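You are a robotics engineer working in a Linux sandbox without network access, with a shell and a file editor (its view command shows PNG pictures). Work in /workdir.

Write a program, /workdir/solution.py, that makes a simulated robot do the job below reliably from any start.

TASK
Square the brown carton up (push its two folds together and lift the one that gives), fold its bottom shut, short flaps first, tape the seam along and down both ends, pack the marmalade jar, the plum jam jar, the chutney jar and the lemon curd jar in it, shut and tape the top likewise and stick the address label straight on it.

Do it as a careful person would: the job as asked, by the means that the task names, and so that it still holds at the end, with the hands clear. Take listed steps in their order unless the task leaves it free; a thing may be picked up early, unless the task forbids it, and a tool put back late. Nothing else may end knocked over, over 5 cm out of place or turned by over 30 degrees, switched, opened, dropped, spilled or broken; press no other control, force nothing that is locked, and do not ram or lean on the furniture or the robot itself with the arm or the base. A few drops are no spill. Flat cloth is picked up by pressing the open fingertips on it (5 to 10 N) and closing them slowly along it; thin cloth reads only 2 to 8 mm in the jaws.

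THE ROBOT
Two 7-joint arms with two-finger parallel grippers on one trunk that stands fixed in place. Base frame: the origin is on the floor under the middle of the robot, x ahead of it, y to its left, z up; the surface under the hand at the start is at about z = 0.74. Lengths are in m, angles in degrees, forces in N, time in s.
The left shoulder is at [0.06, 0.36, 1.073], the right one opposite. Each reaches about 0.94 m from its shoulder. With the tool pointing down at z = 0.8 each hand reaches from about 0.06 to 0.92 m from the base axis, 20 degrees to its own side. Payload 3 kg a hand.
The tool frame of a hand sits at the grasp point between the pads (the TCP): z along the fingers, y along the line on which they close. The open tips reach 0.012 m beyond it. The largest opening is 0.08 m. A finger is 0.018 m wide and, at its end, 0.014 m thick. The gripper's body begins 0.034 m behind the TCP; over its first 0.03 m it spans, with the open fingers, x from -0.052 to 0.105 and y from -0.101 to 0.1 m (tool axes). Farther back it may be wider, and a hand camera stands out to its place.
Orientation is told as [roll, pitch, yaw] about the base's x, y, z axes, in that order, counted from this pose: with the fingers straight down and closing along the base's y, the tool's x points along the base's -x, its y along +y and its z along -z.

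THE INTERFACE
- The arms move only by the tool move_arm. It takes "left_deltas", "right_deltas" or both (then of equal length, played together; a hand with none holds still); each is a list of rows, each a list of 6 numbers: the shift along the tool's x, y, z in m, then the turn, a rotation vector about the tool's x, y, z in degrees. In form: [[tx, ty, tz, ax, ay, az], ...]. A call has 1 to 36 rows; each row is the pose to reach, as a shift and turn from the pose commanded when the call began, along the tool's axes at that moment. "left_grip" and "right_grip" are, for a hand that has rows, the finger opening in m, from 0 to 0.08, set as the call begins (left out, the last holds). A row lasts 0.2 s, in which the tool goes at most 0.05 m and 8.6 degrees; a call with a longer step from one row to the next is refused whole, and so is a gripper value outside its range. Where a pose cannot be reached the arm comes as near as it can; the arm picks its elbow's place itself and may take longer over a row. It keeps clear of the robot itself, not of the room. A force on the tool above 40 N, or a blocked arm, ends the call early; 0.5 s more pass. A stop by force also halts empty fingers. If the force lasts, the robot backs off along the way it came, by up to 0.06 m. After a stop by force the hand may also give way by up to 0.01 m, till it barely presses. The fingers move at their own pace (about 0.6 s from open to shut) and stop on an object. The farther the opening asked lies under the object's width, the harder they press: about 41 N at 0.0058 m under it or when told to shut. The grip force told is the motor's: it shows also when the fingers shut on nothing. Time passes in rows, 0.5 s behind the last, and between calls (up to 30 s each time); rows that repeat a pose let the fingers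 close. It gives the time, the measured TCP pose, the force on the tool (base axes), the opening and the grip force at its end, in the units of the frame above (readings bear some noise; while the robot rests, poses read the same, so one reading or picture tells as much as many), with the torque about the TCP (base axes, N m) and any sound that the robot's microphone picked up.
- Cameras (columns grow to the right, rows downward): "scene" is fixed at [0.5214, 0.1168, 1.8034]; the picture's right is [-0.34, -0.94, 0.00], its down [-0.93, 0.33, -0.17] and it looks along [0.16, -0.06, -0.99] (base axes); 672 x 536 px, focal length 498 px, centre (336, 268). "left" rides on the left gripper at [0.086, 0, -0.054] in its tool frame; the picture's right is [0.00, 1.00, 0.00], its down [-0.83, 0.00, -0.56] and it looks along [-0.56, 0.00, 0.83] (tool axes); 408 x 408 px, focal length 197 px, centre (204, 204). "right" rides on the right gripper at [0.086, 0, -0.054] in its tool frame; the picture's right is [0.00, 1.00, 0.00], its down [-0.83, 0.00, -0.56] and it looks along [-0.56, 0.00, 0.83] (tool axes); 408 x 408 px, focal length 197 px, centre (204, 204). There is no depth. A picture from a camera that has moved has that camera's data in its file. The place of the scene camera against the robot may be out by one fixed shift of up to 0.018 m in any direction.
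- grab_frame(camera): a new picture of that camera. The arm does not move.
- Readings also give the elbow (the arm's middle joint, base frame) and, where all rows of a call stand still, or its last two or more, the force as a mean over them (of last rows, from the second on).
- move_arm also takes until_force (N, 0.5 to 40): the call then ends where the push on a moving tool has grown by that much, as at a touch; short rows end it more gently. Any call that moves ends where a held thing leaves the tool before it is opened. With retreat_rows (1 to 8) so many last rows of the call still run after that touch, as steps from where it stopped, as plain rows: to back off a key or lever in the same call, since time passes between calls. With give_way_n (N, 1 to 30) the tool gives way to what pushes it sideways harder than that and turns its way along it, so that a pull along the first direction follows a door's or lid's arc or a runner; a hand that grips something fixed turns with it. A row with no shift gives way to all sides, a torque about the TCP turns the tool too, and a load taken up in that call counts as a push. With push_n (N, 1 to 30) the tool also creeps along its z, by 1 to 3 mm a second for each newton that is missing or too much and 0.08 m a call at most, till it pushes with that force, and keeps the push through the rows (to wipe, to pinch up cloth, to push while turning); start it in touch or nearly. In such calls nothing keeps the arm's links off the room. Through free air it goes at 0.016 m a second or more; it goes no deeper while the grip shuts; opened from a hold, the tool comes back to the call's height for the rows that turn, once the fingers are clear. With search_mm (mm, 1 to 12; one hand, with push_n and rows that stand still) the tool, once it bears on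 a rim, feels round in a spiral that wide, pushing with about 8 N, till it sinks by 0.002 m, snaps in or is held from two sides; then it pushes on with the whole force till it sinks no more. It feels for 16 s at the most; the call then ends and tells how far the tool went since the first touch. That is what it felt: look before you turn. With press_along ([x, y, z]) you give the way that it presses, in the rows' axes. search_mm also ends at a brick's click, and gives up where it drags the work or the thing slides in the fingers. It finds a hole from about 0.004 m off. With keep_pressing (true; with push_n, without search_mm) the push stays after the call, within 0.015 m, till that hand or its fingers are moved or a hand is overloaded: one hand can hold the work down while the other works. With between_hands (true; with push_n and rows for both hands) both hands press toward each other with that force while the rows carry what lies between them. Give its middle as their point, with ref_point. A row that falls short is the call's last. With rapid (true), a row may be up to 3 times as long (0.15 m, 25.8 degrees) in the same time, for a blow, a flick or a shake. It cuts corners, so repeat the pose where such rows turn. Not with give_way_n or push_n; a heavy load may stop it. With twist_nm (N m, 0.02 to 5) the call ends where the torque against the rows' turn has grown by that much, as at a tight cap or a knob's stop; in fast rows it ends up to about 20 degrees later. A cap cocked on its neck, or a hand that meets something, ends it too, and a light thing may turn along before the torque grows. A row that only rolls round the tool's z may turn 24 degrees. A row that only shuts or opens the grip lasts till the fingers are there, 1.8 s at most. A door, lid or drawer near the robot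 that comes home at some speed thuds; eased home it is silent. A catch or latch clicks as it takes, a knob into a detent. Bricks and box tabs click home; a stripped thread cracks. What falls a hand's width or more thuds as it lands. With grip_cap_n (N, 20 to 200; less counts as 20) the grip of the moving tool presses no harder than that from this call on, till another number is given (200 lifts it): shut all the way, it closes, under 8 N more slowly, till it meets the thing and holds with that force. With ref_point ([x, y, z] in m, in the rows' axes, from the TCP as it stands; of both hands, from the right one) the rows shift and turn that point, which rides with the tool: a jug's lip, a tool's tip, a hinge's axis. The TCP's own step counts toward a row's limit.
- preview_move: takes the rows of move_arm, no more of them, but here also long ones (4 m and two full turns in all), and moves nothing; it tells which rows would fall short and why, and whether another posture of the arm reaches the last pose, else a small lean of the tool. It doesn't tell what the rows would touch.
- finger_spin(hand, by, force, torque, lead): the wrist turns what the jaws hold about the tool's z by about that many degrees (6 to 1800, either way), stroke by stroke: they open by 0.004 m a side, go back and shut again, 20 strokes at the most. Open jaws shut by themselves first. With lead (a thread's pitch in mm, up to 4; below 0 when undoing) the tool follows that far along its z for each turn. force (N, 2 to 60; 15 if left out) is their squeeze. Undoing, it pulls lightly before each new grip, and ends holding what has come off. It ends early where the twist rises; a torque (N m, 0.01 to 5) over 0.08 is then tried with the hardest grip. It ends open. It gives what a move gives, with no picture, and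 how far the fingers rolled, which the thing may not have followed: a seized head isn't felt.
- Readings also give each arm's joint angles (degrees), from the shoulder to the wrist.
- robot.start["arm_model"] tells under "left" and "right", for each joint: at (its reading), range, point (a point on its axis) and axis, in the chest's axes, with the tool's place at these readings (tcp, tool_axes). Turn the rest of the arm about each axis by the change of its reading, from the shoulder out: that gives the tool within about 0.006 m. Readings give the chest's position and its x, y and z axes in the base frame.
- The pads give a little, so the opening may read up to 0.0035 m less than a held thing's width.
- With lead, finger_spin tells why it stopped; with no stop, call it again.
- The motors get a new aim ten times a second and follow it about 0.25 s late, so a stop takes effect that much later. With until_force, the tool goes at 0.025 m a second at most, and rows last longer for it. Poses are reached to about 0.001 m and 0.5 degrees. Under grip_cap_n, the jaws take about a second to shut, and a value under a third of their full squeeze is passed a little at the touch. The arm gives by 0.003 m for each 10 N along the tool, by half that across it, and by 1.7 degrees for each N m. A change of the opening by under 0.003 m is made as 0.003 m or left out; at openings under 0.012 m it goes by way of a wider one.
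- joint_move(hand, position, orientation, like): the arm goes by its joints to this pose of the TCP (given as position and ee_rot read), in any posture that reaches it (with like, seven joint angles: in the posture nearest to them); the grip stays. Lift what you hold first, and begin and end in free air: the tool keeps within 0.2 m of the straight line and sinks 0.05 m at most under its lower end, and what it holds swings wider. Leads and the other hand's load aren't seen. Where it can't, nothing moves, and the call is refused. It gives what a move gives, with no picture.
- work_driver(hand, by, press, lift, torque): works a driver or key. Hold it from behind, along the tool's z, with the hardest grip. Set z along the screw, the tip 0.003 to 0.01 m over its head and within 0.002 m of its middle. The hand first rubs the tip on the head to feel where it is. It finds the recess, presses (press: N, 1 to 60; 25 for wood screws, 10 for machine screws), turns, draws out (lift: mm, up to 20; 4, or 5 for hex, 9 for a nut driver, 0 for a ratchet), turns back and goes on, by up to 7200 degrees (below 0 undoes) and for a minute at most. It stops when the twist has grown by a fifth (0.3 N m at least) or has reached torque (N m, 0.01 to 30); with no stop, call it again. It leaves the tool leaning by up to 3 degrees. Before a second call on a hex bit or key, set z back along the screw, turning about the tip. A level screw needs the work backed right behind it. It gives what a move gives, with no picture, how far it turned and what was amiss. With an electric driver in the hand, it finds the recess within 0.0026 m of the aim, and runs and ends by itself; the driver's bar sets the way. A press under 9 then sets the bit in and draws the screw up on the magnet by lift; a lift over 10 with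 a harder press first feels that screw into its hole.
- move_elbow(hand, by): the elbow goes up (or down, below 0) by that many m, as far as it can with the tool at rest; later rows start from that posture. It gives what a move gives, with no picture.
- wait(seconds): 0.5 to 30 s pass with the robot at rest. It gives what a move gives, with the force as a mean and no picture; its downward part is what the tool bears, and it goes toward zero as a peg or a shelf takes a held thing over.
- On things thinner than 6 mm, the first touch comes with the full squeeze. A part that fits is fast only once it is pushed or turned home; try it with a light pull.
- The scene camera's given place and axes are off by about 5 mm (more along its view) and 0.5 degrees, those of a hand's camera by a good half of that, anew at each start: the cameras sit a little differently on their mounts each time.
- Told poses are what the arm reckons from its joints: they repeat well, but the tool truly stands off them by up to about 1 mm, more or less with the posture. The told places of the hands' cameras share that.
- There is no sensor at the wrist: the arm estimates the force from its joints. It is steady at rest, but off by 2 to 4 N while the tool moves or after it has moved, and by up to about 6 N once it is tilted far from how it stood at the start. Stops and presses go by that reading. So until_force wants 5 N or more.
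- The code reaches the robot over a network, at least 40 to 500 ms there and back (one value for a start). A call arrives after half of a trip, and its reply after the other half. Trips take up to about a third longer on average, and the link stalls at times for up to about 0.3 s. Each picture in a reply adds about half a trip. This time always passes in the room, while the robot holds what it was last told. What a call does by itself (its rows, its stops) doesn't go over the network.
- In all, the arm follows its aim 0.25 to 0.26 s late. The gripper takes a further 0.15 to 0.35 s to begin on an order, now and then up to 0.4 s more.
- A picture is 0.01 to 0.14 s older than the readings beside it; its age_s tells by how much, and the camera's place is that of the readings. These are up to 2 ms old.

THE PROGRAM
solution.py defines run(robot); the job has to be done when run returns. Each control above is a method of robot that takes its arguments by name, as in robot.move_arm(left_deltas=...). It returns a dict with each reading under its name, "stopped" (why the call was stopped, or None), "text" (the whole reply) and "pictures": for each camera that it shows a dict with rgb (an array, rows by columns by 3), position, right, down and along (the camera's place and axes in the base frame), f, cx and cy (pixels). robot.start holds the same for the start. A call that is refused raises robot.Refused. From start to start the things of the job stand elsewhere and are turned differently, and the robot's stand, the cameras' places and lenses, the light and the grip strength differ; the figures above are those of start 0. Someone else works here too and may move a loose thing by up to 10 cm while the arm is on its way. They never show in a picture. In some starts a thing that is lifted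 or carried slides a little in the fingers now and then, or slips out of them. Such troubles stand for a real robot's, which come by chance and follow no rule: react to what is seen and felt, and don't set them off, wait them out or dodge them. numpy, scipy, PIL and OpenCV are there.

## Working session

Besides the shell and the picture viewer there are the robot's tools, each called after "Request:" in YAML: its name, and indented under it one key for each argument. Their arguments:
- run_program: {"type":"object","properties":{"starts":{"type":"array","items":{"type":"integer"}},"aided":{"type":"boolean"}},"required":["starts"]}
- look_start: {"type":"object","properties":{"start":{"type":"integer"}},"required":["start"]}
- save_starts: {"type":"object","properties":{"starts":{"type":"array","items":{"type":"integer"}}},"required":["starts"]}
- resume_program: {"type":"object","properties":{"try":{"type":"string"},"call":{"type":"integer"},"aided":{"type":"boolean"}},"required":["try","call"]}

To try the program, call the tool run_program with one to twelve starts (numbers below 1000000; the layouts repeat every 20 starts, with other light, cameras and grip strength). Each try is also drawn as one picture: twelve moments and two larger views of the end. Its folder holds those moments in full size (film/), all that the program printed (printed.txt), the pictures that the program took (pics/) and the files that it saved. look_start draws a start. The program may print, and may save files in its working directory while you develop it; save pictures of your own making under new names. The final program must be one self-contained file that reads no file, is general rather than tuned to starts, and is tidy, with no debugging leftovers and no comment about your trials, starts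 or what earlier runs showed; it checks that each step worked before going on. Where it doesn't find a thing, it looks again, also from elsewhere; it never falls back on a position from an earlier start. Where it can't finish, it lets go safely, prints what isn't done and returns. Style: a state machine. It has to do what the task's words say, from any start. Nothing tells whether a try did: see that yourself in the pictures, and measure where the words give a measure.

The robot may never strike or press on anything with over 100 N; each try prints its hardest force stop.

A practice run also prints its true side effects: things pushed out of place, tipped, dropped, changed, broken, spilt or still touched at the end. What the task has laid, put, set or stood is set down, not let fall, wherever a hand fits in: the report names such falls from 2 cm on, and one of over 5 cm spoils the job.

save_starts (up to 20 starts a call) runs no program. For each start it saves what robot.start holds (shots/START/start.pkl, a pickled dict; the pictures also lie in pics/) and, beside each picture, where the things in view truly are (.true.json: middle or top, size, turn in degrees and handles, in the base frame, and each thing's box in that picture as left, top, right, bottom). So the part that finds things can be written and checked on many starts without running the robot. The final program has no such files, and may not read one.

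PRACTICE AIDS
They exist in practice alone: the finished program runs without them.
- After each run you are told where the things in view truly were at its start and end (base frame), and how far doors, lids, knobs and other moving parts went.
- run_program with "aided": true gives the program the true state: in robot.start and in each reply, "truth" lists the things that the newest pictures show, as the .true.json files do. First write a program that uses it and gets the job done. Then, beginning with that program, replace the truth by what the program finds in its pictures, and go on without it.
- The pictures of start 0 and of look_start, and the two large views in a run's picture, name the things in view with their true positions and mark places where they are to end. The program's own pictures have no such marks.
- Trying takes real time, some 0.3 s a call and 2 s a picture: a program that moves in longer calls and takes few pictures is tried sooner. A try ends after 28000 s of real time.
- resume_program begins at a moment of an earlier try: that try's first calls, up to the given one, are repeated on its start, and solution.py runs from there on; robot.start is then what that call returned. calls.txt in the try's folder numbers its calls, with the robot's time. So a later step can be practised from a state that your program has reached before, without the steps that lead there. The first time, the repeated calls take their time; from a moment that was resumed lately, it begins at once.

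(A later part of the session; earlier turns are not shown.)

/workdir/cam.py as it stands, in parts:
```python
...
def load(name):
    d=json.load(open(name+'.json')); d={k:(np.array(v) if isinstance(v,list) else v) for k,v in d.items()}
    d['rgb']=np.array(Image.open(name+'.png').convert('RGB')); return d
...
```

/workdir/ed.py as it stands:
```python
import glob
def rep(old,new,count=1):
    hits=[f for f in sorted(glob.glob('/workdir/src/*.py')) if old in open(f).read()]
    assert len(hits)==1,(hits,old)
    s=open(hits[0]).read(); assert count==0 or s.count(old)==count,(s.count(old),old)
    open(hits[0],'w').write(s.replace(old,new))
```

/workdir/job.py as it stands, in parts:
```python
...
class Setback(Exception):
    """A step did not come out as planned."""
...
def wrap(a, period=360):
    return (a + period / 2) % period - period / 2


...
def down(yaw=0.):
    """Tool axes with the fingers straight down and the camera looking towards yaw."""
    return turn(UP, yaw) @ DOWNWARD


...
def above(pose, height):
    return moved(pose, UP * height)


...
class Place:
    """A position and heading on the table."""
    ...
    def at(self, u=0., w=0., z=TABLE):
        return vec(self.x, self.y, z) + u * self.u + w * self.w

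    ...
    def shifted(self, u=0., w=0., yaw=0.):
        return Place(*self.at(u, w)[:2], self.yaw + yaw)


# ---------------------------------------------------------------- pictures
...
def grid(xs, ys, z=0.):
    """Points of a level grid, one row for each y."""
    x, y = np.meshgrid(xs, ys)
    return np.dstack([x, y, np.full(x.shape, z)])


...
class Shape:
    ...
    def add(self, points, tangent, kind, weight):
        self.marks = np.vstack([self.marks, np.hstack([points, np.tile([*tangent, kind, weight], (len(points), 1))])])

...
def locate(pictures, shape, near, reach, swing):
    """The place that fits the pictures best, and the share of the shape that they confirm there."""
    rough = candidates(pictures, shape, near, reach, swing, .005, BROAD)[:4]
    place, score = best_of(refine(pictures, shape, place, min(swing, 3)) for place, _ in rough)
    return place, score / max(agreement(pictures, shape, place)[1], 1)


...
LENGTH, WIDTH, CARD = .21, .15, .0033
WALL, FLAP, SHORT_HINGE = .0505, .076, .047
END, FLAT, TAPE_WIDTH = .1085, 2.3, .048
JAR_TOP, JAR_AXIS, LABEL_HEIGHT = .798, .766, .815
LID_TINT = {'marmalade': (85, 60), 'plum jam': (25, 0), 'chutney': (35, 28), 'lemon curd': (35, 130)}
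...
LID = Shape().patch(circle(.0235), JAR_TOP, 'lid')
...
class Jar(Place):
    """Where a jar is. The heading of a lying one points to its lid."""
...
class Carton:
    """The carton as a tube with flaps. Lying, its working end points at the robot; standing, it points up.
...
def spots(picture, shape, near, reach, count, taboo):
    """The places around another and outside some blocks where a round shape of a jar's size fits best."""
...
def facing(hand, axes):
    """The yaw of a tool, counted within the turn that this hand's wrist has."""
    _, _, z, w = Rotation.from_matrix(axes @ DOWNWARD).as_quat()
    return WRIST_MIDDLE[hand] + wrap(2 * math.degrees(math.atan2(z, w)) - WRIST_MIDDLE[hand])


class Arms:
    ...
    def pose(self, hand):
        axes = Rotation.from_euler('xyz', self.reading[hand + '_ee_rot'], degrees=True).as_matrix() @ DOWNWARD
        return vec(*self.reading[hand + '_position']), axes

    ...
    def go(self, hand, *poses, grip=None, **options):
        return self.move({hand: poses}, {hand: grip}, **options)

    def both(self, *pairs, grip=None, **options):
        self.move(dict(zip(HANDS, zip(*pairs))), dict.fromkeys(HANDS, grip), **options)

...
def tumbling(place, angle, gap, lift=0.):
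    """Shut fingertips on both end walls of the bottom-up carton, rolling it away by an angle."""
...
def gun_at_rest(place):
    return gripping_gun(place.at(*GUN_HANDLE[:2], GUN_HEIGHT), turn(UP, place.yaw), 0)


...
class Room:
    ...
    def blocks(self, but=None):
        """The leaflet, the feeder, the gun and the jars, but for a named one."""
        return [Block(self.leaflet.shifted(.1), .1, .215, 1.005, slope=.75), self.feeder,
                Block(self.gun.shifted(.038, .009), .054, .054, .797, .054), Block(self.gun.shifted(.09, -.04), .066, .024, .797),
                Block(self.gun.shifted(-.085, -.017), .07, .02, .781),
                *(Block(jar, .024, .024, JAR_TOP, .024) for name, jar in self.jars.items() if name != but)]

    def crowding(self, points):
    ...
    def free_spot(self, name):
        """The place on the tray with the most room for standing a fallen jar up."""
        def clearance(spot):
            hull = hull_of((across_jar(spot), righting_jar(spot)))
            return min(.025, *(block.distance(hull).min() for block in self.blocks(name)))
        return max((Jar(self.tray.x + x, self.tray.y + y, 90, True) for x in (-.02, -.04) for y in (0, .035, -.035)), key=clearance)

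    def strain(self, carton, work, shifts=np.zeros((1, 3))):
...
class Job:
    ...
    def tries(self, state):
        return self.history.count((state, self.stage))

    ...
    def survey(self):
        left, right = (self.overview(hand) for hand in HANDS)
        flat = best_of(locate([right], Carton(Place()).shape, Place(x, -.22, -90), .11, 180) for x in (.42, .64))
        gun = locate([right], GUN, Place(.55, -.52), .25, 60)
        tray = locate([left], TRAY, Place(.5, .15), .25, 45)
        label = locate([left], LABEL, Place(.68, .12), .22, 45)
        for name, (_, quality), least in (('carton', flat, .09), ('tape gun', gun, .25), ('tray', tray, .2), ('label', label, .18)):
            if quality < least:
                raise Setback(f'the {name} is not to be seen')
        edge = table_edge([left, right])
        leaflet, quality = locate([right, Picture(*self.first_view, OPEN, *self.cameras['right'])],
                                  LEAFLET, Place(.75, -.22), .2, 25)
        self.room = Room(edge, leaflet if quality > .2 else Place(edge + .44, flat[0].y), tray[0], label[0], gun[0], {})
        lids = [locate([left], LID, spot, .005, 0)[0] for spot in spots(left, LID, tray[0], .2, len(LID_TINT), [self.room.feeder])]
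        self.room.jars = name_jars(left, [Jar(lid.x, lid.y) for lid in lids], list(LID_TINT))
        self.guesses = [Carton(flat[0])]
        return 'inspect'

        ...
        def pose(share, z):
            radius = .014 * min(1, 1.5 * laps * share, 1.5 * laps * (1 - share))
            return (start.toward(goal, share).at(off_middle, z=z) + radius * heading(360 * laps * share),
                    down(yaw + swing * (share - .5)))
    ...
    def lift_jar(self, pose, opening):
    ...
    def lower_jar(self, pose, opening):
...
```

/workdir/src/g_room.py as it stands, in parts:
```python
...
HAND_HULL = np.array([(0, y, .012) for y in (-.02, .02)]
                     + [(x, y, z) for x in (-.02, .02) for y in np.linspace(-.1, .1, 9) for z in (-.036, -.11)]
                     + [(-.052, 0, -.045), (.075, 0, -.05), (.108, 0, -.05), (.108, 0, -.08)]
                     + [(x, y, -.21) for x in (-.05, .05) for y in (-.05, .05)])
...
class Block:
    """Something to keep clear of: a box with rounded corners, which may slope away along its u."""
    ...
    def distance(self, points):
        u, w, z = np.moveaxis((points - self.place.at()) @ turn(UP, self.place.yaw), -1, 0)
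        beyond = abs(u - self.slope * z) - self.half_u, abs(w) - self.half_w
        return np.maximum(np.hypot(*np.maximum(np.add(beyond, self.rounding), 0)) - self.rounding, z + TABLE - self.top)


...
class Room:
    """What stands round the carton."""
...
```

```bash
cd /workdir; python3 - <<'E'
from ed import rep
rep('''    def touch(self, hand, direction, travel, step=.003):''','''    def venture(self, hand, *poses, grip=None):
        """Goes slowly, where something may be in the way."""
        if self.go(hand, *poses, grip=grip, step=.01, until_force=12):
            raise Setback(f'the {hand} hand meets something')

    def touch(self, hand, direction, travel, step=.003):''')
rep('''        arms.go('right', above(gun_at_rest(place), .03), grip=.06)
        arms.go('right', gun_at_rest(place), step=.015)
''','''        arms.venture('right', gun_at_rest(place), grip=.06)
''')
rep('''        arms.go('left', pose, step=.012)
        if not .041''','''        arms.venture('left', pose)
        if not .041''')
rep('''        axes = down(carton.place.yaw + 90)
        self.lift_jar((jar.at(z=JAR_TOP - .003), axes), .068)
        self.lower_jar((carton.place.at(*self.free_slots[0], carton.rim - .031), axes), .056)
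''','''        yaw = carton.place.yaw + 90
        self.lift_jar(self.room.way_to_jar(name, carton, yaw + 45 * wrap(self.tries('recover'), 3)), .068)
        self.lower_jar((carton.place.at(*self.free_slots[0], carton.rim - .031), down(yaw)), .056)
''')
rep('arms.both(tumbling(start, 0, .05, .06), tumbling(start, 0, .015))','arms.both(tumbling(start, 0, .02, .06))\n        arms.both(tumbling(start, 0, .015), step=.015)')
rep('''    def free_spot(self, name):''','''    def way_to_jar(self, name, carton, yaw):
        """The hand round the lid of a standing jar, turned from a yaw as far as it takes to be clear of all else."""
        blocks = self.blocks(name) + [Block(carton.place, END + FLAP, WIDTH / 2 + FLAP, carton.rim + .035, FLAP)]

        def clearance(pose):
            hull = pose[0] + np.vstack([HAND_HULL, OPEN_FINGERS]) @ pose[1].T
            return min(.008, *(block.distance(hull).min() for block in blocks))
        turns = sorted(range(-75, 76, 15), key=abs)
        return max(((self.jars[name].at(z=JAR_TOP - .003), down(yaw + by)) for by in turns), key=clearance)

    def free_spot(self, name):''')
rep('''

def hull_of(poses):''','''OPEN_FINGERS = grid((-.009, .009), (-.053, -.034, .034, .053), .012).reshape(-1, 3)


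def hull_of(poses):''')
E
cat > t18.py <<'E'
from dev import *
import pickle,glob
def thaw(v):
    k,x=v
    if k=='raw': return x
    if k=='dict': return {a:thaw(b) for a,b in x.items()}
    if k=='Place': return Place(*x)
    if k=='Jar': return Jar(*x)
    if k=='Room': return Room(*[thaw(a) for a in x])
for d in sorted(glob.glob('runs/078_start*'))+sorted(glob.glob('runs/065_start*')):
    for f in sorted(glob.glob(d+'/state_*.pkl')):
        s=pickle.load(open(f,'rb'))
        if s['state']=='pack':
            room=thaw(s['job'][1]['room']); c=s['job'][1]['carton']
            pl=thaw(c[1][0]) if c[0]=='Carton' and isinstance(c[1][0],tuple) else None
            if pl is None: print(c); break
            carton=Carton(pl,True,True,90); out=[]
            for n in list(room.jars):
                out.append([round(facing('left',room.way_to_jar(n,carton,pl.yaw+90+k)[1])-pl.yaw-90) for k in (0,45,-45)]); del room.jars[n]
            print(d,round(pl.yaw+90),round(room.tray.yaw),out); break
room=Room(.33,Place(.79,-.1,0),Place(.469,.308,-11),Place(.6556,.2014,10),Place(.55,-.39,2),{'a':Jar(.492,.293),'b':Jar(.5,.247)})
carton=Carton(Place(.486,-.16,-119),True,True,90)
print([round(facing('left',room.way_to_jar('a',carton,-29+k)[1])) for k in (0,45,-45)])
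E
python3 t18.py; grep -n "OPEN_FINGERS" -B4 -A3 src/g_room.py | head -24
```

```text
runs/078_start207 -29 -11 [[-15, 45, -45], [-15, 45, -45], [-15, -15, -45], [0, 30, -45]]
runs/078_start213 -29 -11 [[-15, 45, -45], [0, 45, -45], [-15, 45, -45], [0, 45, -45]]
runs/078_start217 -26 -3 [[-75, 0, -75], [0, 75, -30], [0, 0, -45], [0, 45, -45]]
runs/078_start220 -39 -17 [[-15, 60, -45], [-15, -15, -15], [-15, 60, -45], [-60, 75, -60]]
runs/078_start221 -28 21 [[0, 15, -15], [0, 45, -75], [0, 15, -45], [0, 45, -45]]
runs/078_start222 -30 -3 [[0, 60, -30], [-15, 90, -45], [0, 45, -30], [0, 45, -45]]
runs/078_start224 -30 -23 [[-30, 45, -45], [-15, -15, -15], [-30, 45, -45], [-45, 75, -45]]
runs/078_start225 -29 -1 [[0, 60, -30], [-15, 75, -30], [0, 60, -15], [45, 45, -90]]
runs/078_start226 -28 0 [[0, 60, -30], [0, 45, -30], [0, 60, -45], [0, 75, -45]]
runs/078_start228 -28 -43 [[-45, 105, -45], [0, 45, -45], [15, 45, -45], [0, 45, -45]]
runs/065_start10 -26 -3 [[-15, -15, -30], [-15, -15, -45], [0, 45, -30], [0, 45, -30]]
runs/065_start14 -29 -19 [[-15, 45, -45], [0, 45, -45], [-15, 45, -45], [0, 45, -45]]
runs/065_start16 -29 1 [[0, 60, -30], [0, 15, -30], [0, 0, -45], [0, 0, 0]]
runs/065_start17 -29 -3 [[-60, 0, -60], [0, 0, -30], [0, 0, -45], [0, 45, -45]]
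runs/065_start18 -30 43 [[15, 45, -45], [15, 45, -45], [0, 45, -45], [0, 45, -45]]
runs/065_start19 -30 -15 [[-15, 45, -45], [0, 45, -45], [-15, 45, -45], [0, 45, -45]]
runs/065_start4 -29 -22 [[-30, 45, -45], [-15, -15, -15], [-30, 45, -45], [-45, 75, -45]]
runs/065_start7 -29 -11 [[-15, 45, -45], [-15, 45, -45], [-15, -15, -45], [0, 45, -45]]
runs/065_start8 -30 -43 [[-45, 105, -45], [0, 45, -45], [15, 45, -45], [0, 45, -45]]
runs/065_start9 -29 -8 [[-15, 45, -30], [0, 45, -30], [-15, 45, -45], [0, 0, -45]]
[-59, 76, -74]
5-HAND_HULL = np.array([(0, y, .012) for y in (-.02, .02)]
6-                     + [(x, y, z) for x in (-.02, .02) for y in np.linspace(-.1, .1, 9) for z in (-.036, -.11)]
7-                     + [(-.052, 0, -.045), (.075, 0, -.05), (.108, 0, -.05), (.108, 0, -.08)]
8-                     + [(x, y, -.21) for x in (-.05, .05) for y in (-.05, .05)])
9:OPEN_FINGERS = grid((-.009, .009), (-.053, -.034, .034, .053), .012).reshape(-1, 3)
10-
11-
12-def hull_of(poses):
--
111-        """The hand round the lid of a standing jar, turned from a yaw as far as it takes to be clear of all else."""
112-        blocks = self.blocks(name) + [Block(carton.place, END + FLAP, WIDTH / 2 + FLAP, carton.rim + .035, FLAP)]
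113-
114-        def clearance(pose):
115:            hull = pose[0] + np.vstack([HAND_HULL, OPEN_FINGERS]) @ pose[1].T
116-            return min(.008, *(block.distance(hull).min() for block in blocks))
117-        turns = sorted(range(-75, 76, 15), key=abs)
118-        return max(((self.jars[name].at(z=JAR_TOP - .003), down(yaw + by)) for by in turns), key=clearance)
```

```bash
cd /workdir; python3 - <<'E'
from ed import rep
rep("min(.008, *(block.distance(hull)","min(.004, *(block.distance(hull)")
rep("range(-75, 76, 15)","range(-60, 61, 15)")
E
python3 t18.py; awk 'length>128{print FILENAME":"FNR": "length}' src/*.py; python3 - <<'E'
import re,ast
s=open('/workdir/job.py').read(); t=ast.parse(s)
names=set()
for n in ast.walk(t):
    if isinstance(n,(ast.FunctionDef,ast.ClassDef)): names.add(n.name)
    if isinstance(n,ast.Name) and isinstance(n.ctx,ast.Store): names.add(n.id)
    if isinstance(n,ast.alias): names.add(n.asname or n.name)
    if isinstance(n,ast.arg): names.add(n.arg)
print([n for n in names if len(re.findall(r'\b'+n+r'\b',s))<2])
for f in ast.walk(t):
    if isinstance(f,ast.FunctionDef):
        st={n.id for n in ast.walk(f) if isinstance(n,ast.Name) and isinstance(n.ctx,ast.Store)}|{a.arg for a in f.args.args}
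        ld={n.id for n in ast.walk(f) if isinstance(n,ast.Name) and isinstance(n.ctx,ast.Load)}
        if st-ld-{'_','self'}: print(f.name,st-ld)
E
```

```text
runs/078_start207 -29 -11 [[0, 45, -45], [0, 45, -45], [-15, -15, -45], [0, 30, -45]]
runs/078_start213 -29 -11 [[0, 45, -45], [0, 45, -45], [0, 45, -45], [0, 45, -45]]
runs/078_start217 -26 -3 [[0, 0, -75], [0, 75, -45], [0, 15, -45], [0, 45, -45]]
runs/078_start220 -39 -17 [[0, 45, -45], [-15, -15, -15], [0, 45, -45], [-60, 75, -60]]
runs/078_start221 -28 21 [[0, 45, -45], [0, 45, -45], [0, 45, -45], [0, 45, -45]]
runs/078_start222 -30 -3 [[0, 45, -45], [-15, 75, -45], [0, 45, -45], [0, 45, -45]]
runs/078_start224 -30 -23 [[-15, 45, -45], [-15, -15, -75], [-15, 45, -45], [-45, 75, -45]]
runs/078_start225 -29 -1 [[0, 45, -45], [-15, 75, -45], [0, 45, -15], [30, 45, -90]]
runs/078_start226 -28 0 [[0, 45, -60], [0, 45, -45], [0, 45, -45], [0, 75, -45]]
runs/078_start228 -28 -43 [[-15, -15, -45], [0, 45, -45], [-15, 45, -45], [0, 45, -45]]
runs/065_start10 -26 -3 [[0, 30, -45], [-15, 90, -45], [0, 45, -45], [0, 45, -45]]
runs/065_start14 -29 -19 [[-15, 45, -45], [0, 45, -45], [-15, 45, -45], [0, 45, -45]]
runs/065_start16 -29 1 [[0, 30, -60], [0, 15, -45], [0, 0, -45], [0, 0, 0]]
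runs/065_start17 -29 -3 [[-60, 0, -60], [0, 0, -45], [0, 30, -45], [0, 45, -45]]
runs/065_start18 -30 43 [[0, 45, -45], [0, 45, -45], [0, 45, -45], [0, 45, -45]]
runs/065_start19 -30 -15 [[0, 45, -45], [0, 45, -45], [0, 45, -45], [0, 45, -45]]
runs/065_start4 -29 -22 [[-15, 45, -45], [-15, -15, -60], [-30, 45, -45], [-45, 75, -45]]
runs/065_start7 -29 -11 [[0, 45, -45], [0, 45, -45], [-15, 90, -45], [0, 45, -45]]
runs/065_start8 -30 -43 [[0, 15, -45], [0, 45, -45], [0, 45, -45], [0, 45, -45]]
runs/065_start9 -29 -8 [[0, 45, -45], [0, 45, -45], [0, 45, -45], [0, 15, -45]]
[-44, -44, -74]
src/g_room.py:99: 130
src/g_room.py:125: 132
src/h_job.py:85: 132
src/h_job.py:92: 131
[]
```

```bash
cd /workdir; python3 - <<'E'
from ed import rep
rep('''        return [Block(self.leaflet.shifted(.1), .1, .215, 1.005, slope=.75), self.feeder,
                Block(self.gun.shifted(.038, .009), .054, .054, .797, .054), Block(self.gun.shifted(.09, -.04), .066, .024, .797),
                Block(self.gun.shifted(-.085, -.017), .07, .02, .781),
''','''        return [Block(self.leaflet.shifted(.1), .1, .215, 1.005, slope=.75), self.feeder,
                Block(self.gun.shifted(.038, .009), .054, .054, .797, .054),
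                Block(self.gun.shifted(.09, -.04), .066, .024, .797),
                Block(self.gun.shifted(-.085, -.017), .07, .02, .781),
''')
rep('''        return max((Jar(self.tray.x + x, self.tray.y + y, 90, True) for x in (-.02, -.04) for y in (0, .035, -.035)), key=clearance)
''','''        places = (Jar(self.tray.x + x, self.tray.y + y, 90, True) for x in (-.02, -.04) for y in (0, .035, -.035))
        return max(places, key=clearance)
''')
rep('''        for name, (_, quality), least in (('carton', flat, .09), ('tape gun', gun, .25), ('tray', tray, .2), ('label', label, .18)):
''','''        findings = ('carton', flat, .09), ('tape gun', gun, .25), ('tray', tray, .2), ('label', label, .18)
        for name, (_, quality), least in findings:
''')
rep('''        lids = [locate([left], LID, spot, .005, 0)[0] for spot in spots(left, LID, tray[0], .2, len(LID_TINT), [self.room.feeder])]
''','''        lids = [locate([left], LID, spot, .005, 0)[0]
                for spot in spots(left, LID, tray[0], .2, len(LID_TINT), [self.room.feeder])]
''')
rep('''        return Place(*self.at(u, w)[:2], self.yaw + yaw)

''','''        return Place(*self.at(u, w)[:2], self.yaw + yaw)
''')
E
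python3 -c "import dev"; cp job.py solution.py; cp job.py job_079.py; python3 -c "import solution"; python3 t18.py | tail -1
```

```text
[-44, -44, -74]
```

Request:
run_program:
  starts: [313,309,314,318,319,303,316,312,300,306,315,317]
  aided: false

```text
start 313: the program ran to its end; ended at 777 s after 354 calls; force stops 0; side effects: none; picture: runs/079_start313/film.png
truly, at the start (base frame, m): brown carton middle [0.518, -0.04, 0.742], turned -106.0 degrees; marmalade jar middle [0.431, 0.357, 0.771], turned -113.0 degrees; brown carton inside top [0.475, -0.028, 0.818], turned -106.0 degrees; plum jam jar middle [0.415, 0.277, 0.771], turned -104.0 degrees; chutney jar middle [0.511, 0.341, 0.771], turned -95.0 degrees; lemon curd jar middle [0.495, 0.261, 0.771], turned -86.0 degrees; address label middle [0.651, 0.201, 0.815], turned -80.0 degrees; brown carton left wall middle [0.526, -0.012, 0.748], turned to 2.0 degrees (shut 90.0, open 0.0); brown carton left bottom flap middle [0.445, 0.012, 0.748], turned to 0.0 degrees (shut 90.0, open 0.0); brown carton front bottom flap middle [0.433, -0.015, 0.742], turned to 0.0 degrees (shut 90.0, open 0.0); brown carton back wall middle [0.475, -0.184, 0.751], turned to 178.0 degrees (shut 90.0, open 0.0); brown carton back bottom flap middle [0.39, -0.159, 0.751], turned to 0.0 degrees (shut 90.0, open 0.0); brown carton left top flap middle [0.608, -0.036, 0.748], turned to 0.0 degrees (shut 90.0, open 0.0); brown carton front top flap middle [0.603, -0.066, 0.742], turned to 0.0 degrees (shut 90.0, open 0.0); orange t-shirt middle [0.558, 0.614, 0.772], its own corners (two of the hem, then the upper outer ends) [[0.471, 0.607, 0.742], [0.544, 0.619, 0.741], [0.604, 0.516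, 0.741], [0.5, 0.69, 0.741]], the middle of its top edge [0.646, 0.591, 0.742], 21% lying open; brown carton back top flap middle [0.561, -0.209, 0.751], turned to 0.0 degrees (shut 90.0, open 0.0)
truly, at the end (base frame, m): brown carton middle [0.553, -0.196, 0.792], turned -123.0 degrees; address label middle [0.515, -0.169, 0.845], turned 147.0 degrees; brown carton left top flap middle [0.526, -0.098, 0.839], turned to 90.0 degrees (shut 90.0, open 0.0); red tape gun middle [0.561, -0.394, 0.769], turned 2.0 degrees; brown carton back top flap middle [0.455, -0.135, 0.843], turned to 90.3 degrees (shut 90.0, open 0.0); brown carton left wall middle [0.546, -0.065, 0.792], turned to 88.9 degrees (shut 90.0, open 0.0); red tray middle [0.463, 0.309, 0.746], turned -101.0 degrees; label feeder middle [0.677, 0.206, 0.777], turned -80.0 degrees; brown carton back wall middle [0.423, -0.114, 0.792], turned to 91.1 degrees (shut 90.0, open 0.0); yellow tea towel middle [0.688, -0.687, 0.768], its own corners [[0.685, -0.729, 0.741], [0.656, -0.808, 0.741], [0.738, -0.692, 0.741], [0.734, -0.552, 0.741]], 19% lying open; brown carton front top flap middle [0.521, -0.175, 0.843], turned to 90.3 degrees (shut 90.0, open 0.0); brown carton right top flap middle [0.45, -0.212, 0.839], turned to 90.0 degrees (shut 90.0, open 0.0); brown carton right wall middle [0.43, -0.244, 0.792], turned to 88.9 degrees (shut 90.0, open 0.0)
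truly, parts that move: brown carton left wall turns from 90 (shut) to 0 (open) degrees: 2 at the start, 2 to 103 on the way, 88.9 at the end; brown carton left bottom flap turns from 90 (shut) to 0 (open) degrees: 0 at the start, 0 to 160.3 on the way, 89.7 at the end; brown carton front bottom flap turns from 90 (shut) to 0 (open) degrees: 0 at the start, -0.9 to 90.4 on the way, 90 at the end; brown carton back wall turns from 90 (shut) to 0 (open) degrees: 178 at the start, 77 to 178 on the way, 91.1 at the end; brown carton back bottom flap turns from 90 (shut) to 0 (open) degrees: 0 at the start, -14.3 to 90.4 on the way, 90 at the end; brown carton left top flap turns from 90 (shut) to 0 (open) degrees: 0 at the start, -131.1 to 118.7 on the way, 90 at the end; brown carton front top flap turns from 90 (shut) to 0 (open) degrees: 0 at the start, -131.9 to 90.3 on the way, 90.3 at the end; brown carton back top flap turns from 90 (shut) to 0 (open) degrees: 0 at the start, -129 to 90.3 on the way, 90.3 at the end
The carton is packed, taped and labelled.

start 309: the program ran to its end; ended at 801 s after 383 calls; force stops 1, the hardest at 40 N; side effects: none; picture: runs/079_start309/film.png
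truly, at the start (base frame, m): brown carton middle [0.44, -0.143, 0.742], turned -98.0 degrees; marmalade jar middle [0.332, 0.148, 0.771], turned -110.0 degrees; brown carton inside top [0.396, -0.136, 0.818], turned -98.0 degrees; plum jam jar middle [0.32, 0.067, 0.771], turned -101.0 degrees; chutney jar middle [0.413, 0.136, 0.771], turned -92.0 degrees; lemon curd jar middle [0.401, 0.055, 0.771], turned -83.0 degrees; address label middle [0.528, 0.058, 0.815], turned -86.0 degrees; brown carton front top flap middle [0.528, -0.155, 0.742], turned to 0.0 degrees (shut 90.0, open 0.0); brown carton back top flap middle [0.507, -0.303, 0.751], turned to 0.0 degrees (shut 90.0, open 0.0); brown carton left top flap middle [0.528, -0.125, 0.748], turned to 0.0 degrees (shut 90.0, open 0.0); brown carton back wall middle [0.419, -0.291, 0.751], turned to 178.0 degrees (shut 90.0, open 0.0); brown carton left wall middle [0.444, -0.113, 0.748], turned to 2.0 degrees (shut 90.0, open 0.0); label feeder middle [0.554, 0.06, 0.777], turned -86.0 degrees; carton leaflet middle [0.795, -0.147, 0.873], turned -87.0 degrees; brown carton left bottom flap middle [0.36, -0.101, 0.748], turned to 0.0 degrees (shut 90.0, open 0.0); brown carton front bottom flap middle [0.352, -0.13, 0.742], turned to 0.0 degrees (shut 90.0, open 0.0)
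truly, at the end (base frame, m): brown carton middle [0.542, -0.255, 0.792], turned -118.0 degrees; address label middle [0.5, -0.228, 0.845], turned 152.0 degrees; red tape gun middle [0.443, -0.577, 0.769], turned 9.0 degrees; label feeder middle [0.554, 0.06, 0.777], turned -86.0 degrees; red tray middle [0.367, 0.102, 0.746], turned -98.0 degrees; brown carton right top flap middle [0.441, -0.28, 0.839], turned to 90.0 degrees (shut 90.0, open 0.0); brown carton right wall middle [0.423, -0.314, 0.792], turned to 88.9 degrees (shut 90.0, open 0.0); brown carton front top flap middle [0.509, -0.237, 0.843], turned to 90.3 degrees (shut 90.0, open 0.0); brown carton left top flap middle [0.507, -0.159, 0.839], turned to 90.0 degrees (shut 90.0, open 0.0); brown carton left wall middle [0.525, -0.125, 0.792], turned to 88.9 degrees (shut 90.0, open 0.0); yellow tea towel middle [0.588, -0.787, 0.768], its own corners [[0.585, -0.83, 0.741], [0.556, -0.908, 0.741], [0.638, -0.792, 0.741], [0.634, -0.653, 0.741]], 19% lying open; brown carton back top flap middle [0.439, -0.203, 0.843], turned to 90.3 degrees (shut 90.0, open 0.0)
truly, parts that move: brown carton front top flap turns from 90 (shut) to 0 (open) degrees: 0 at the start, -131.2 to 90.3 on the way, 90.3 at the end; brown carton back top flap turns from 90 (shut) to 0 (open) degrees: 0 at the start, -130.4 to 90.3 on the way, 90.3 at the end; brown carton left top flap turns from 90 (shut) to 0 (open) degrees: 0 at the start, -132.2 to 118.7 on the way, 90 at the end; brown carton back wall turns from 90 (shut) to 0 (open) degrees: 178 at the start, 77.4 to 178 on the way, 91.1 at the end; brown carton left wall turns from 90 (shut) to 0 (open) degrees: 2 at the start, 2 to 102.6 on the way, 88.9 at the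 end; brown carton left bottom flap turns from 90 (shut) to 0 (open) degrees: 0 at the start, 0 to 165.1 on the way, 89.7 at the end; brown carton front bottom flap turns from 90 (shut) to 0 (open) degrees: 0 at the start, -0.8 to 90.4 on the way, 90 at the end; brown carton back bottom flap turns from 90 (shut) to 0 (open) degrees: 0 at the start, -11.4 to 90.3 on the way, 90 at the end
shove: stopped in row 7 (left hand): the force on the tool passed its limit at 40 N (the readings are from after the stop); the commanded pose is now the measured one
The carton is packed, taped and labelled.

start 314: the program ran to its end; ended at 813 s after 352 calls; force stops 0; side effects: none; picture: runs/079_start314/film.png
truly, at the start (base frame, m): brown carton middle [0.491, -0.128, 0.742], turned -74.0 degrees; marmalade jar middle [0.445, 0.159, 0.771], turned 60.0 degrees; brown carton inside top [0.448, -0.14, 0.818], turned -74.0 degrees; plum jam jar middle [0.471, 0.237, 0.771], turned 69.0 degrees; chutney jar middle [0.367, 0.185, 0.771], turned 78.0 degrees; lemon curd jar middle [0.393, 0.263, 0.771], turned 87.0 degrees; address label middle [0.6, 0.134, 0.815], turned -105.0 degrees; red tray middle [0.419, 0.211, 0.746], turned 72.0 degrees; carton leaflet middle [0.833, -0.14, 0.873], turned -93.0 degrees; brown carton left top flap middle [0.565, -0.076, 0.748], turned to 0.0 degrees (shut 90.0, open 0.0); brown carton front top flap middle [0.577, -0.104, 0.742], turned to 0.0 degrees (shut 90.0, open 0.0); orange t-shirt middle [0.508, 0.514, 0.772], its own corners (two of the hem, then the upper outer ends) [[0.421, 0.507, 0.742], [0.494, 0.519, 0.741], [0.554, 0.416, 0.741], [0.45, 0.59, 0.741]], the middle of its top edge [0.596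, 0.491, 0.742], 21% lying open; brown carton back top flap middle [0.618, -0.248, 0.751], turned to 0.0 degrees (shut 90.0, open 0.0); brown carton left wall middle [0.483, -0.099, 0.748], turned to 2.0 degrees (shut 90.0, open 0.0); label feeder middle [0.625, 0.127, 0.777], turned -105.0 degrees; brown carton right top flap middle [0.622, -0.278, 0.744], turned to -0.0 degrees (shut 90.0, open 0.0)
truly, at the end (base frame, m): brown carton middle [0.541, -0.262, 0.792], turned -123.0 degrees; address label middle [0.503, -0.233, 0.845], turned 147.0 degrees; red tape gun middle [0.508, -0.508, 0.769], turned 3.0 degrees; red tray middle [0.419, 0.211, 0.746], turned 72.0 degrees; label feeder middle [0.625, 0.127, 0.777], turned -105.0 degrees; brown carton right top flap middle [0.438, -0.279, 0.839], turned to 90.0 degrees (shut 90.0, open 0.0); brown carton right wall middle [0.418, -0.311, 0.792], turned to 88.9 degrees (shut 90.0, open 0.0); brown carton front top flap middle [0.509, -0.241, 0.843], turned to 90.3 degrees (shut 90.0, open 0.0); brown carton left top flap middle [0.513, -0.164, 0.839], turned to 90.0 degrees (shut 90.0, open 0.0); brown carton left wall middle [0.533, -0.131, 0.792], turned to 88.9 degrees (shut 90.0, open 0.0); brown carton back top flap middle [0.442, -0.202, 0.843], turned to 90.3 degrees (shut 90.0, open 0.0); yellow tea towel middle [0.638, -0.787, 0.768], its own corners [[0.635, -0.829, 0.741], [0.606, -0.908, 0.741], [0.688, -0.792, 0.741], [0.684, -0.652, 0.741]], 19% lying open
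truly, parts that move: brown carton left top flap turns from 90 (shut) to 0 (open) degrees: 0 at the start, -132.4 to 118.7 on the way, 90 at the end; brown carton front top flap turns from 90 (shut) to 0 (open) degrees: 0 at the start, -130.2 to 90.3 on the way, 90.3 at the end; brown carton back top flap turns from 90 (shut) to 0 (open) degrees: 0 at the start, -127.5 to 90.3 on the way, 90.3 at the end; brown carton left wall turns from 90 (shut) to 0 (open) degrees: 2 at the start, 2 to 103.1 on the way, 88.9 at the end; brown carton right top flap turns from 90 (shut) to 0 (open) degrees: -0 at the start, -131.7 to 118.7 on the way, 90 at the end; brown carton back wall turns from 90 (shut) to 0 (open) degrees: 178 at the start, 76.9 to 178 on the way, 91.1 at the end; brown carton right wall turns from 90 (shut) to 0 (open) degrees: 2 at the start, 2 to 103.1 on the way, 88.9 at the end; brown carton left bottom flap turns from 90 (shut) to 0 (open) degrees: 0 at the start, 0 to 159.8 on the way, 89.7 at the end
The carton is packed, taped and labelled.

start 318: the program ran to its end; ended at 1336 s after 579 calls; force stops 0; side effects: none; picture: runs/079_start318/film.png
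truly, at the start (base frame, m): marmalade jar middle [0.301, 0.131, 0.771], turned -59.0 degrees; brown carton inside top [0.37, -0.18, 0.818], turned -98.0 degrees; plum jam jar middle [0.357, 0.071, 0.771], turned -50.0 degrees; chutney jar middle [0.361, 0.187, 0.771], turned -41.0 degrees; lemon curd jar middle [0.417, 0.127, 0.771], turned -32.0 degrees; address label middle [0.547, 0.102, 0.815], turned -98.0 degrees; label feeder middle [0.572, 0.099, 0.777], turned -98.0 degrees; carton leaflet middle [0.783, -0.201, 0.873], turned -91.0 degrees; red tray middle [0.359, 0.129, 0.746], turned -47.0 degrees; orange t-shirt middle [0.459, 0.464, 0.772], its own corners (two of the hem, then the upper outer ends) [[0.371, 0.456, 0.742], [0.444, 0.469, 0.741], [0.504, 0.366, 0.741], [0.4, 0.54, 0.741]], the middle of its top edge [0.546, 0.441, 0.742], 21% lying open; brown carton back top flap middle [0.482, -0.347, 0.751], turned to 0.0 degrees (shut 90.0, open 0.0); brown carton front top flap middle [0.502, -0.199, 0.742], turned to 0.0 degrees (shut 90.0, open 0.0); brown carton left top flap middle [0.503, -0.168, 0.748], turned to 0.0 degrees (shut 90.0, open 0.0); brown carton back wall middle [0.394, -0.335, 0.751], turned to 178.0 degrees (shut 90.0, open 0.0); brown carton left wall middle [0.418, -0.157, 0.748], turned to 2.0 degrees (shut 90.0, open 0.0); brown carton right wall middle [0.39, -0.365, 0.744], turned to 2.0 degrees (shut 90.0, open 0.0)
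truly, at the end (base frame, m): brown carton middle [0.379, -0.169, 0.792], turned 71.0 degrees; marmalade jar middle [0.415, -0.225, 0.774], turned -54.0 degrees; plum jam jar middle [0.478, -0.249, 0.774], turned -39.0 degrees; chutney jar middle [0.442, -0.146, 0.774], turned -36.0 degrees; lemon curd jar middle [0.503, -0.17, 0.774], turned -25.0 degrees; address label middle [0.547, 0.102, 0.815], turned -98.0 degrees; label feeder middle [0.572, 0.099, 0.777], turned -98.0 degrees; red tape gun middle [0.512, -0.683, 0.767], turned -176.0 degrees; red tray middle [0.359, 0.129, 0.746], turned -47.0 degrees; brown carton right top flap middle [0.475, -0.128, 0.841], turned to 86.9 degrees (shut 90.0, open 0.0); brown carton right wall middle [0.487, -0.092, 0.792], turned to 88.9 degrees (shut 90.0, open 0.0); brown carton left top flap middle [0.43, -0.257, 0.841], turned to 86.9 degrees (shut 90.0, open 0.0); brown carton front top flap middle [0.401, -0.177, 0.873], turned to 37.6 degrees (shut 90.0, open 0.0); brown carton left wall middle [0.418, -0.294, 0.792], turned to 88.9 degrees (shut 90.0, open 0.0); brown carton back top flap middle [0.504, -0.209, 0.873], turned to 37.5 degrees (shut 90.0, open 0.0)
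truly, parts that move: brown carton back top flap turns from 90 (shut) to 0 (open) degrees: 0 at the start, -129.6 to 90.3 on the way, 37.5 at the end; brown carton front top flap turns from 90 (shut) to 0 (open) degrees: 0 at the start, -129.2 to 90.3 on the way, 37.6 at the end; brown carton left top flap turns from 90 (shut) to 0 (open) degrees: 0 at the start, -133.4 to 118.7 on the way, 86.9 at the end; brown carton back wall turns from 90 (shut) to 0 (open) degrees: 178 at the start, 76.9 to 178 on the way, 91.1 at the end; brown carton left wall turns from 90 (shut) to 0 (open) degrees: 2 at the start, 2 to 103.1 on the way, 88.9 at the end; brown carton right wall turns from 90 (shut) to 0 (open) degrees: 2 at the start, 2 to 103.1 on the way, 88.9 at the end; brown carton back bottom flap turns from 90 (shut) to 0 (open) degrees: 0 at the start, -12 to 90.3 on the way, 90 at the end; brown carton left bottom flap turns from 90 (shut) to 0 (open) degrees: 0 at the start, 0 to 160.4 on the way, 89.7 at the end
lay_tape: stopped in row 9 (right hand): the held thing left the tool; the commanded pose is now the measured one
tidy_gun: the tape gun is not to be found
tidy_gun: the tape gun is not to be found
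take_gun: the tape gun is not to be found
take_gun: the tape gun is not to be found
take_gun: the tape gun is not to be found
take_gun: the tape gun is not to be found
take_gun: the tape gun is not to be found
take_gun: the tape gun is not to be found
take_gun: the tape gun is not to be found
take_gun: the tape gun is not to be found
take_gun: the tape gun is not to be found
take_gun: the tape gun is not to be found
Not done: shut and tape its top, stick the label on

start 319: the program ran to its end; ended at 814 s after 388 calls; force stops 0; side effects: none; picture: runs/079_start319/film.png
truly, at the start (base frame, m): marmalade jar middle [0.427, 0.114, 0.771], turned 63.0 degrees; brown carton inside top [0.468, -0.133, 0.818], turned -58.0 degrees; plum jam jar middle [0.448, 0.193, 0.771], turned 72.0 degrees; chutney jar middle [0.348, 0.135, 0.771], turned 81.0 degrees; lemon curd jar middle [0.369, 0.214, 0.771], turned 90.0 degrees; address label middle [0.612, 0.106, 0.815], turned -102.0 degrees; brown carton back wall middle [0.586, -0.235, 0.751], turned to 178.0 degrees (shut 90.0, open 0.0); brown carton back bottom flap middle [0.511, -0.283, 0.751], turned to 0.0 degrees (shut 90.0, open 0.0); brown carton left wall middle [0.489, -0.083, 0.748], turned to 2.0 degrees (shut 90.0, open 0.0); brown carton front bottom flap middle [0.431, -0.157, 0.742], turned to 0.0 degrees (shut 90.0, open 0.0); brown carton back top flap middle [0.661, -0.188, 0.751], turned to 0.0 degrees (shut 90.0, open 0.0); brown carton left bottom flap middle [0.418, -0.129, 0.748], turned to 0.0 degrees (shut 90.0, open 0.0); brown carton front top flap middle [0.58, -0.061, 0.742], turned to 0.0 degrees (shut 90.0, open 0.0); brown carton left top flap middle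 [0.561, -0.038, 0.748], turned to 0.0 degrees (shut 90.0, open 0.0); orange t-shirt middle [0.509, 0.514, 0.772], its own corners (two of the hem, then the upper outer ends) [[0.421, 0.506, 0.742], [0.494, 0.519, 0.741], [0.554, 0.416, 0.741], [0.45, 0.59, 0.741]], the middle of its top edge [0.596, 0.491, 0.742], 21% lying open; carton leaflet middle [0.854, -0.163, 0.873], turned -82.0 degrees
truly, at the end (base frame, m): brown carton middle [0.545, -0.259, 0.792], turned -122.0 degrees; address label middle [0.504, -0.231, 0.845], turned 149.0 degrees; red tape gun middle [0.485, -0.566, 0.769], turned 0.0 degrees; red tray middle [0.398, 0.164, 0.746], turned 75.0 degrees; label feeder middle [0.637, 0.1, 0.777], turned -102.0 degrees; brown carton right top flap middle [0.443, -0.278, 0.839], turned to 90.0 degrees (shut 90.0, open 0.0); brown carton right wall middle [0.423, -0.311, 0.792], turned to 88.9 degrees (shut 90.0, open 0.0); brown carton front top flap middle [0.513, -0.239, 0.843], turned to 90.3 degrees (shut 90.0, open 0.0); brown carton left top flap middle [0.516, -0.162, 0.839], turned to 90.0 degrees (shut 90.0, open 0.0); brown carton left wall middle [0.535, -0.129, 0.792], turned to 88.9 degrees (shut 90.0, open 0.0); brown carton back top flap middle [0.446, -0.201, 0.843], turned to 90.3 degrees (shut 90.0, open 0.0); yellow tea towel middle [0.638, -0.787, 0.768], its own corners [[0.635, -0.83, 0.741], [0.606, -0.908, 0.741], [0.688, -0.792, 0.741], [0.684, -0.653, 0.741]], 19% lying open
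truly, parts that move: brown carton back wall turns from 90 (shut) to 0 (open) degrees: 178 at the start, 77 to 178 on the way, 91.1 at the end; brown carton back bottom flap turns from 90 (shut) to 0 (open) degrees: 0 at the start, -12.2 to 90.3 on the way, 90.2 at the end; brown carton left wall turns from 90 (shut) to 0 (open) degrees: 2 at the start, 2 to 103 on the way, 88.9 at the end; brown carton front bottom flap turns from 90 (shut) to 0 (open) degrees: 0 at the start, -0.8 to 90.3 on the way, 90 at the end; brown carton back top flap turns from 90 (shut) to 0 (open) degrees: 0 at the start, -129.8 to 90.3 on the way, 90.3 at the end; brown carton left bottom flap turns from 90 (shut) to 0 (open) degrees: 0 at the start, 0 to 153.9 on the way, 89.7 at the end; brown carton front top flap turns from 90 (shut) to 0 (open) degrees: 0 at the start, -129.6 to 90.3 on the way, 90.3 at the end; brown carton left top flap turns from 90 (shut) to 0 (open) degrees: 0 at the start, -133.1 to 118.7 on the way, 90 at the end
take_gun: stopped in row 6 (right hand): the held thing left the tool; the commanded pose is now the measured one
The carton is packed, taped and labelled.

start 303: the program ran to its end; ended at 857 s after 389 calls; force stops 0; side effects: none; picture: runs/079_start303/film.png
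truly, at the start (base frame, m): brown carton middle [0.536, -0.194, 0.742], turned -95.0 degrees; marmalade jar middle [0.429, 0.155, 0.771], turned -98.0 degrees; brown carton inside top [0.491, -0.19, 0.818], turned -95.0 degrees; plum jam jar middle [0.434, 0.073, 0.771], turned -89.0 degrees; chutney jar middle [0.511, 0.16, 0.771], turned -80.0 degrees; lemon curd jar middle [0.516, 0.078, 0.771], turned -71.0 degrees; address label middle [0.663, 0.132, 0.815], turned -120.0 degrees; brown carton left top flap middle [0.623, -0.171, 0.748], turned to 0.0 degrees (shut 90.0, open 0.0); brown carton left wall middle [0.538, -0.164, 0.748], turned to 2.0 degrees (shut 90.0, open 0.0); brown carton front top flap middle [0.624, -0.201, 0.742], turned to 0.0 degrees (shut 90.0, open 0.0); brown carton left bottom flap middle [0.454, -0.157, 0.748], turned to 0.0 degrees (shut 90.0, open 0.0); red tray middle [0.472, 0.116, 0.746], turned -86.0 degrees; brown carton front bottom flap middle [0.447, -0.187, 0.742], turned to 0.0 degrees (shut 90.0, open 0.0); brown carton back top flap middle [0.612, -0.351, 0.751], turned to 0.0 degrees (shut 90.0, open 0.0); brown carton back wall middle [0.523, -0.343, 0.751], turned to 178.0 degrees (shut 90.0, open 0.0); label feeder middle [0.686, 0.119, 0.777], turned -120.0 degrees
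truly, at the end (base frame, m): brown carton middle [0.542, -0.26, 0.792], turned -117.0 degrees; address label middle [0.5, -0.242, 0.845], turned 154.0 degrees; red tape gun middle [0.557, -0.566, 0.769], turned 10.0 degrees; red tray middle [0.472, 0.116, 0.746], turned -86.0 degrees; brown carton right top flap middle [0.441, -0.289, 0.839], turned to 90.0 degrees (shut 90.0, open 0.0); brown carton right wall middle [0.425, -0.323, 0.792], turned to 88.8 degrees (shut 90.0, open 0.0); brown carton front top flap middle [0.508, -0.243, 0.843], turned to 90.3 degrees (shut 90.0, open 0.0); label feeder middle [0.686, 0.118, 0.777], turned -120.0 degrees; brown carton left top flap middle [0.504, -0.166, 0.839], turned to 90.0 degrees (shut 90.0, open 0.0); brown carton left wall middle [0.52, -0.132, 0.792], turned to 88.8 degrees (shut 90.0, open 0.0); brown carton back top flap middle [0.437, -0.211, 0.843], turned to 90.3 degrees (shut 90.0, open 0.0)
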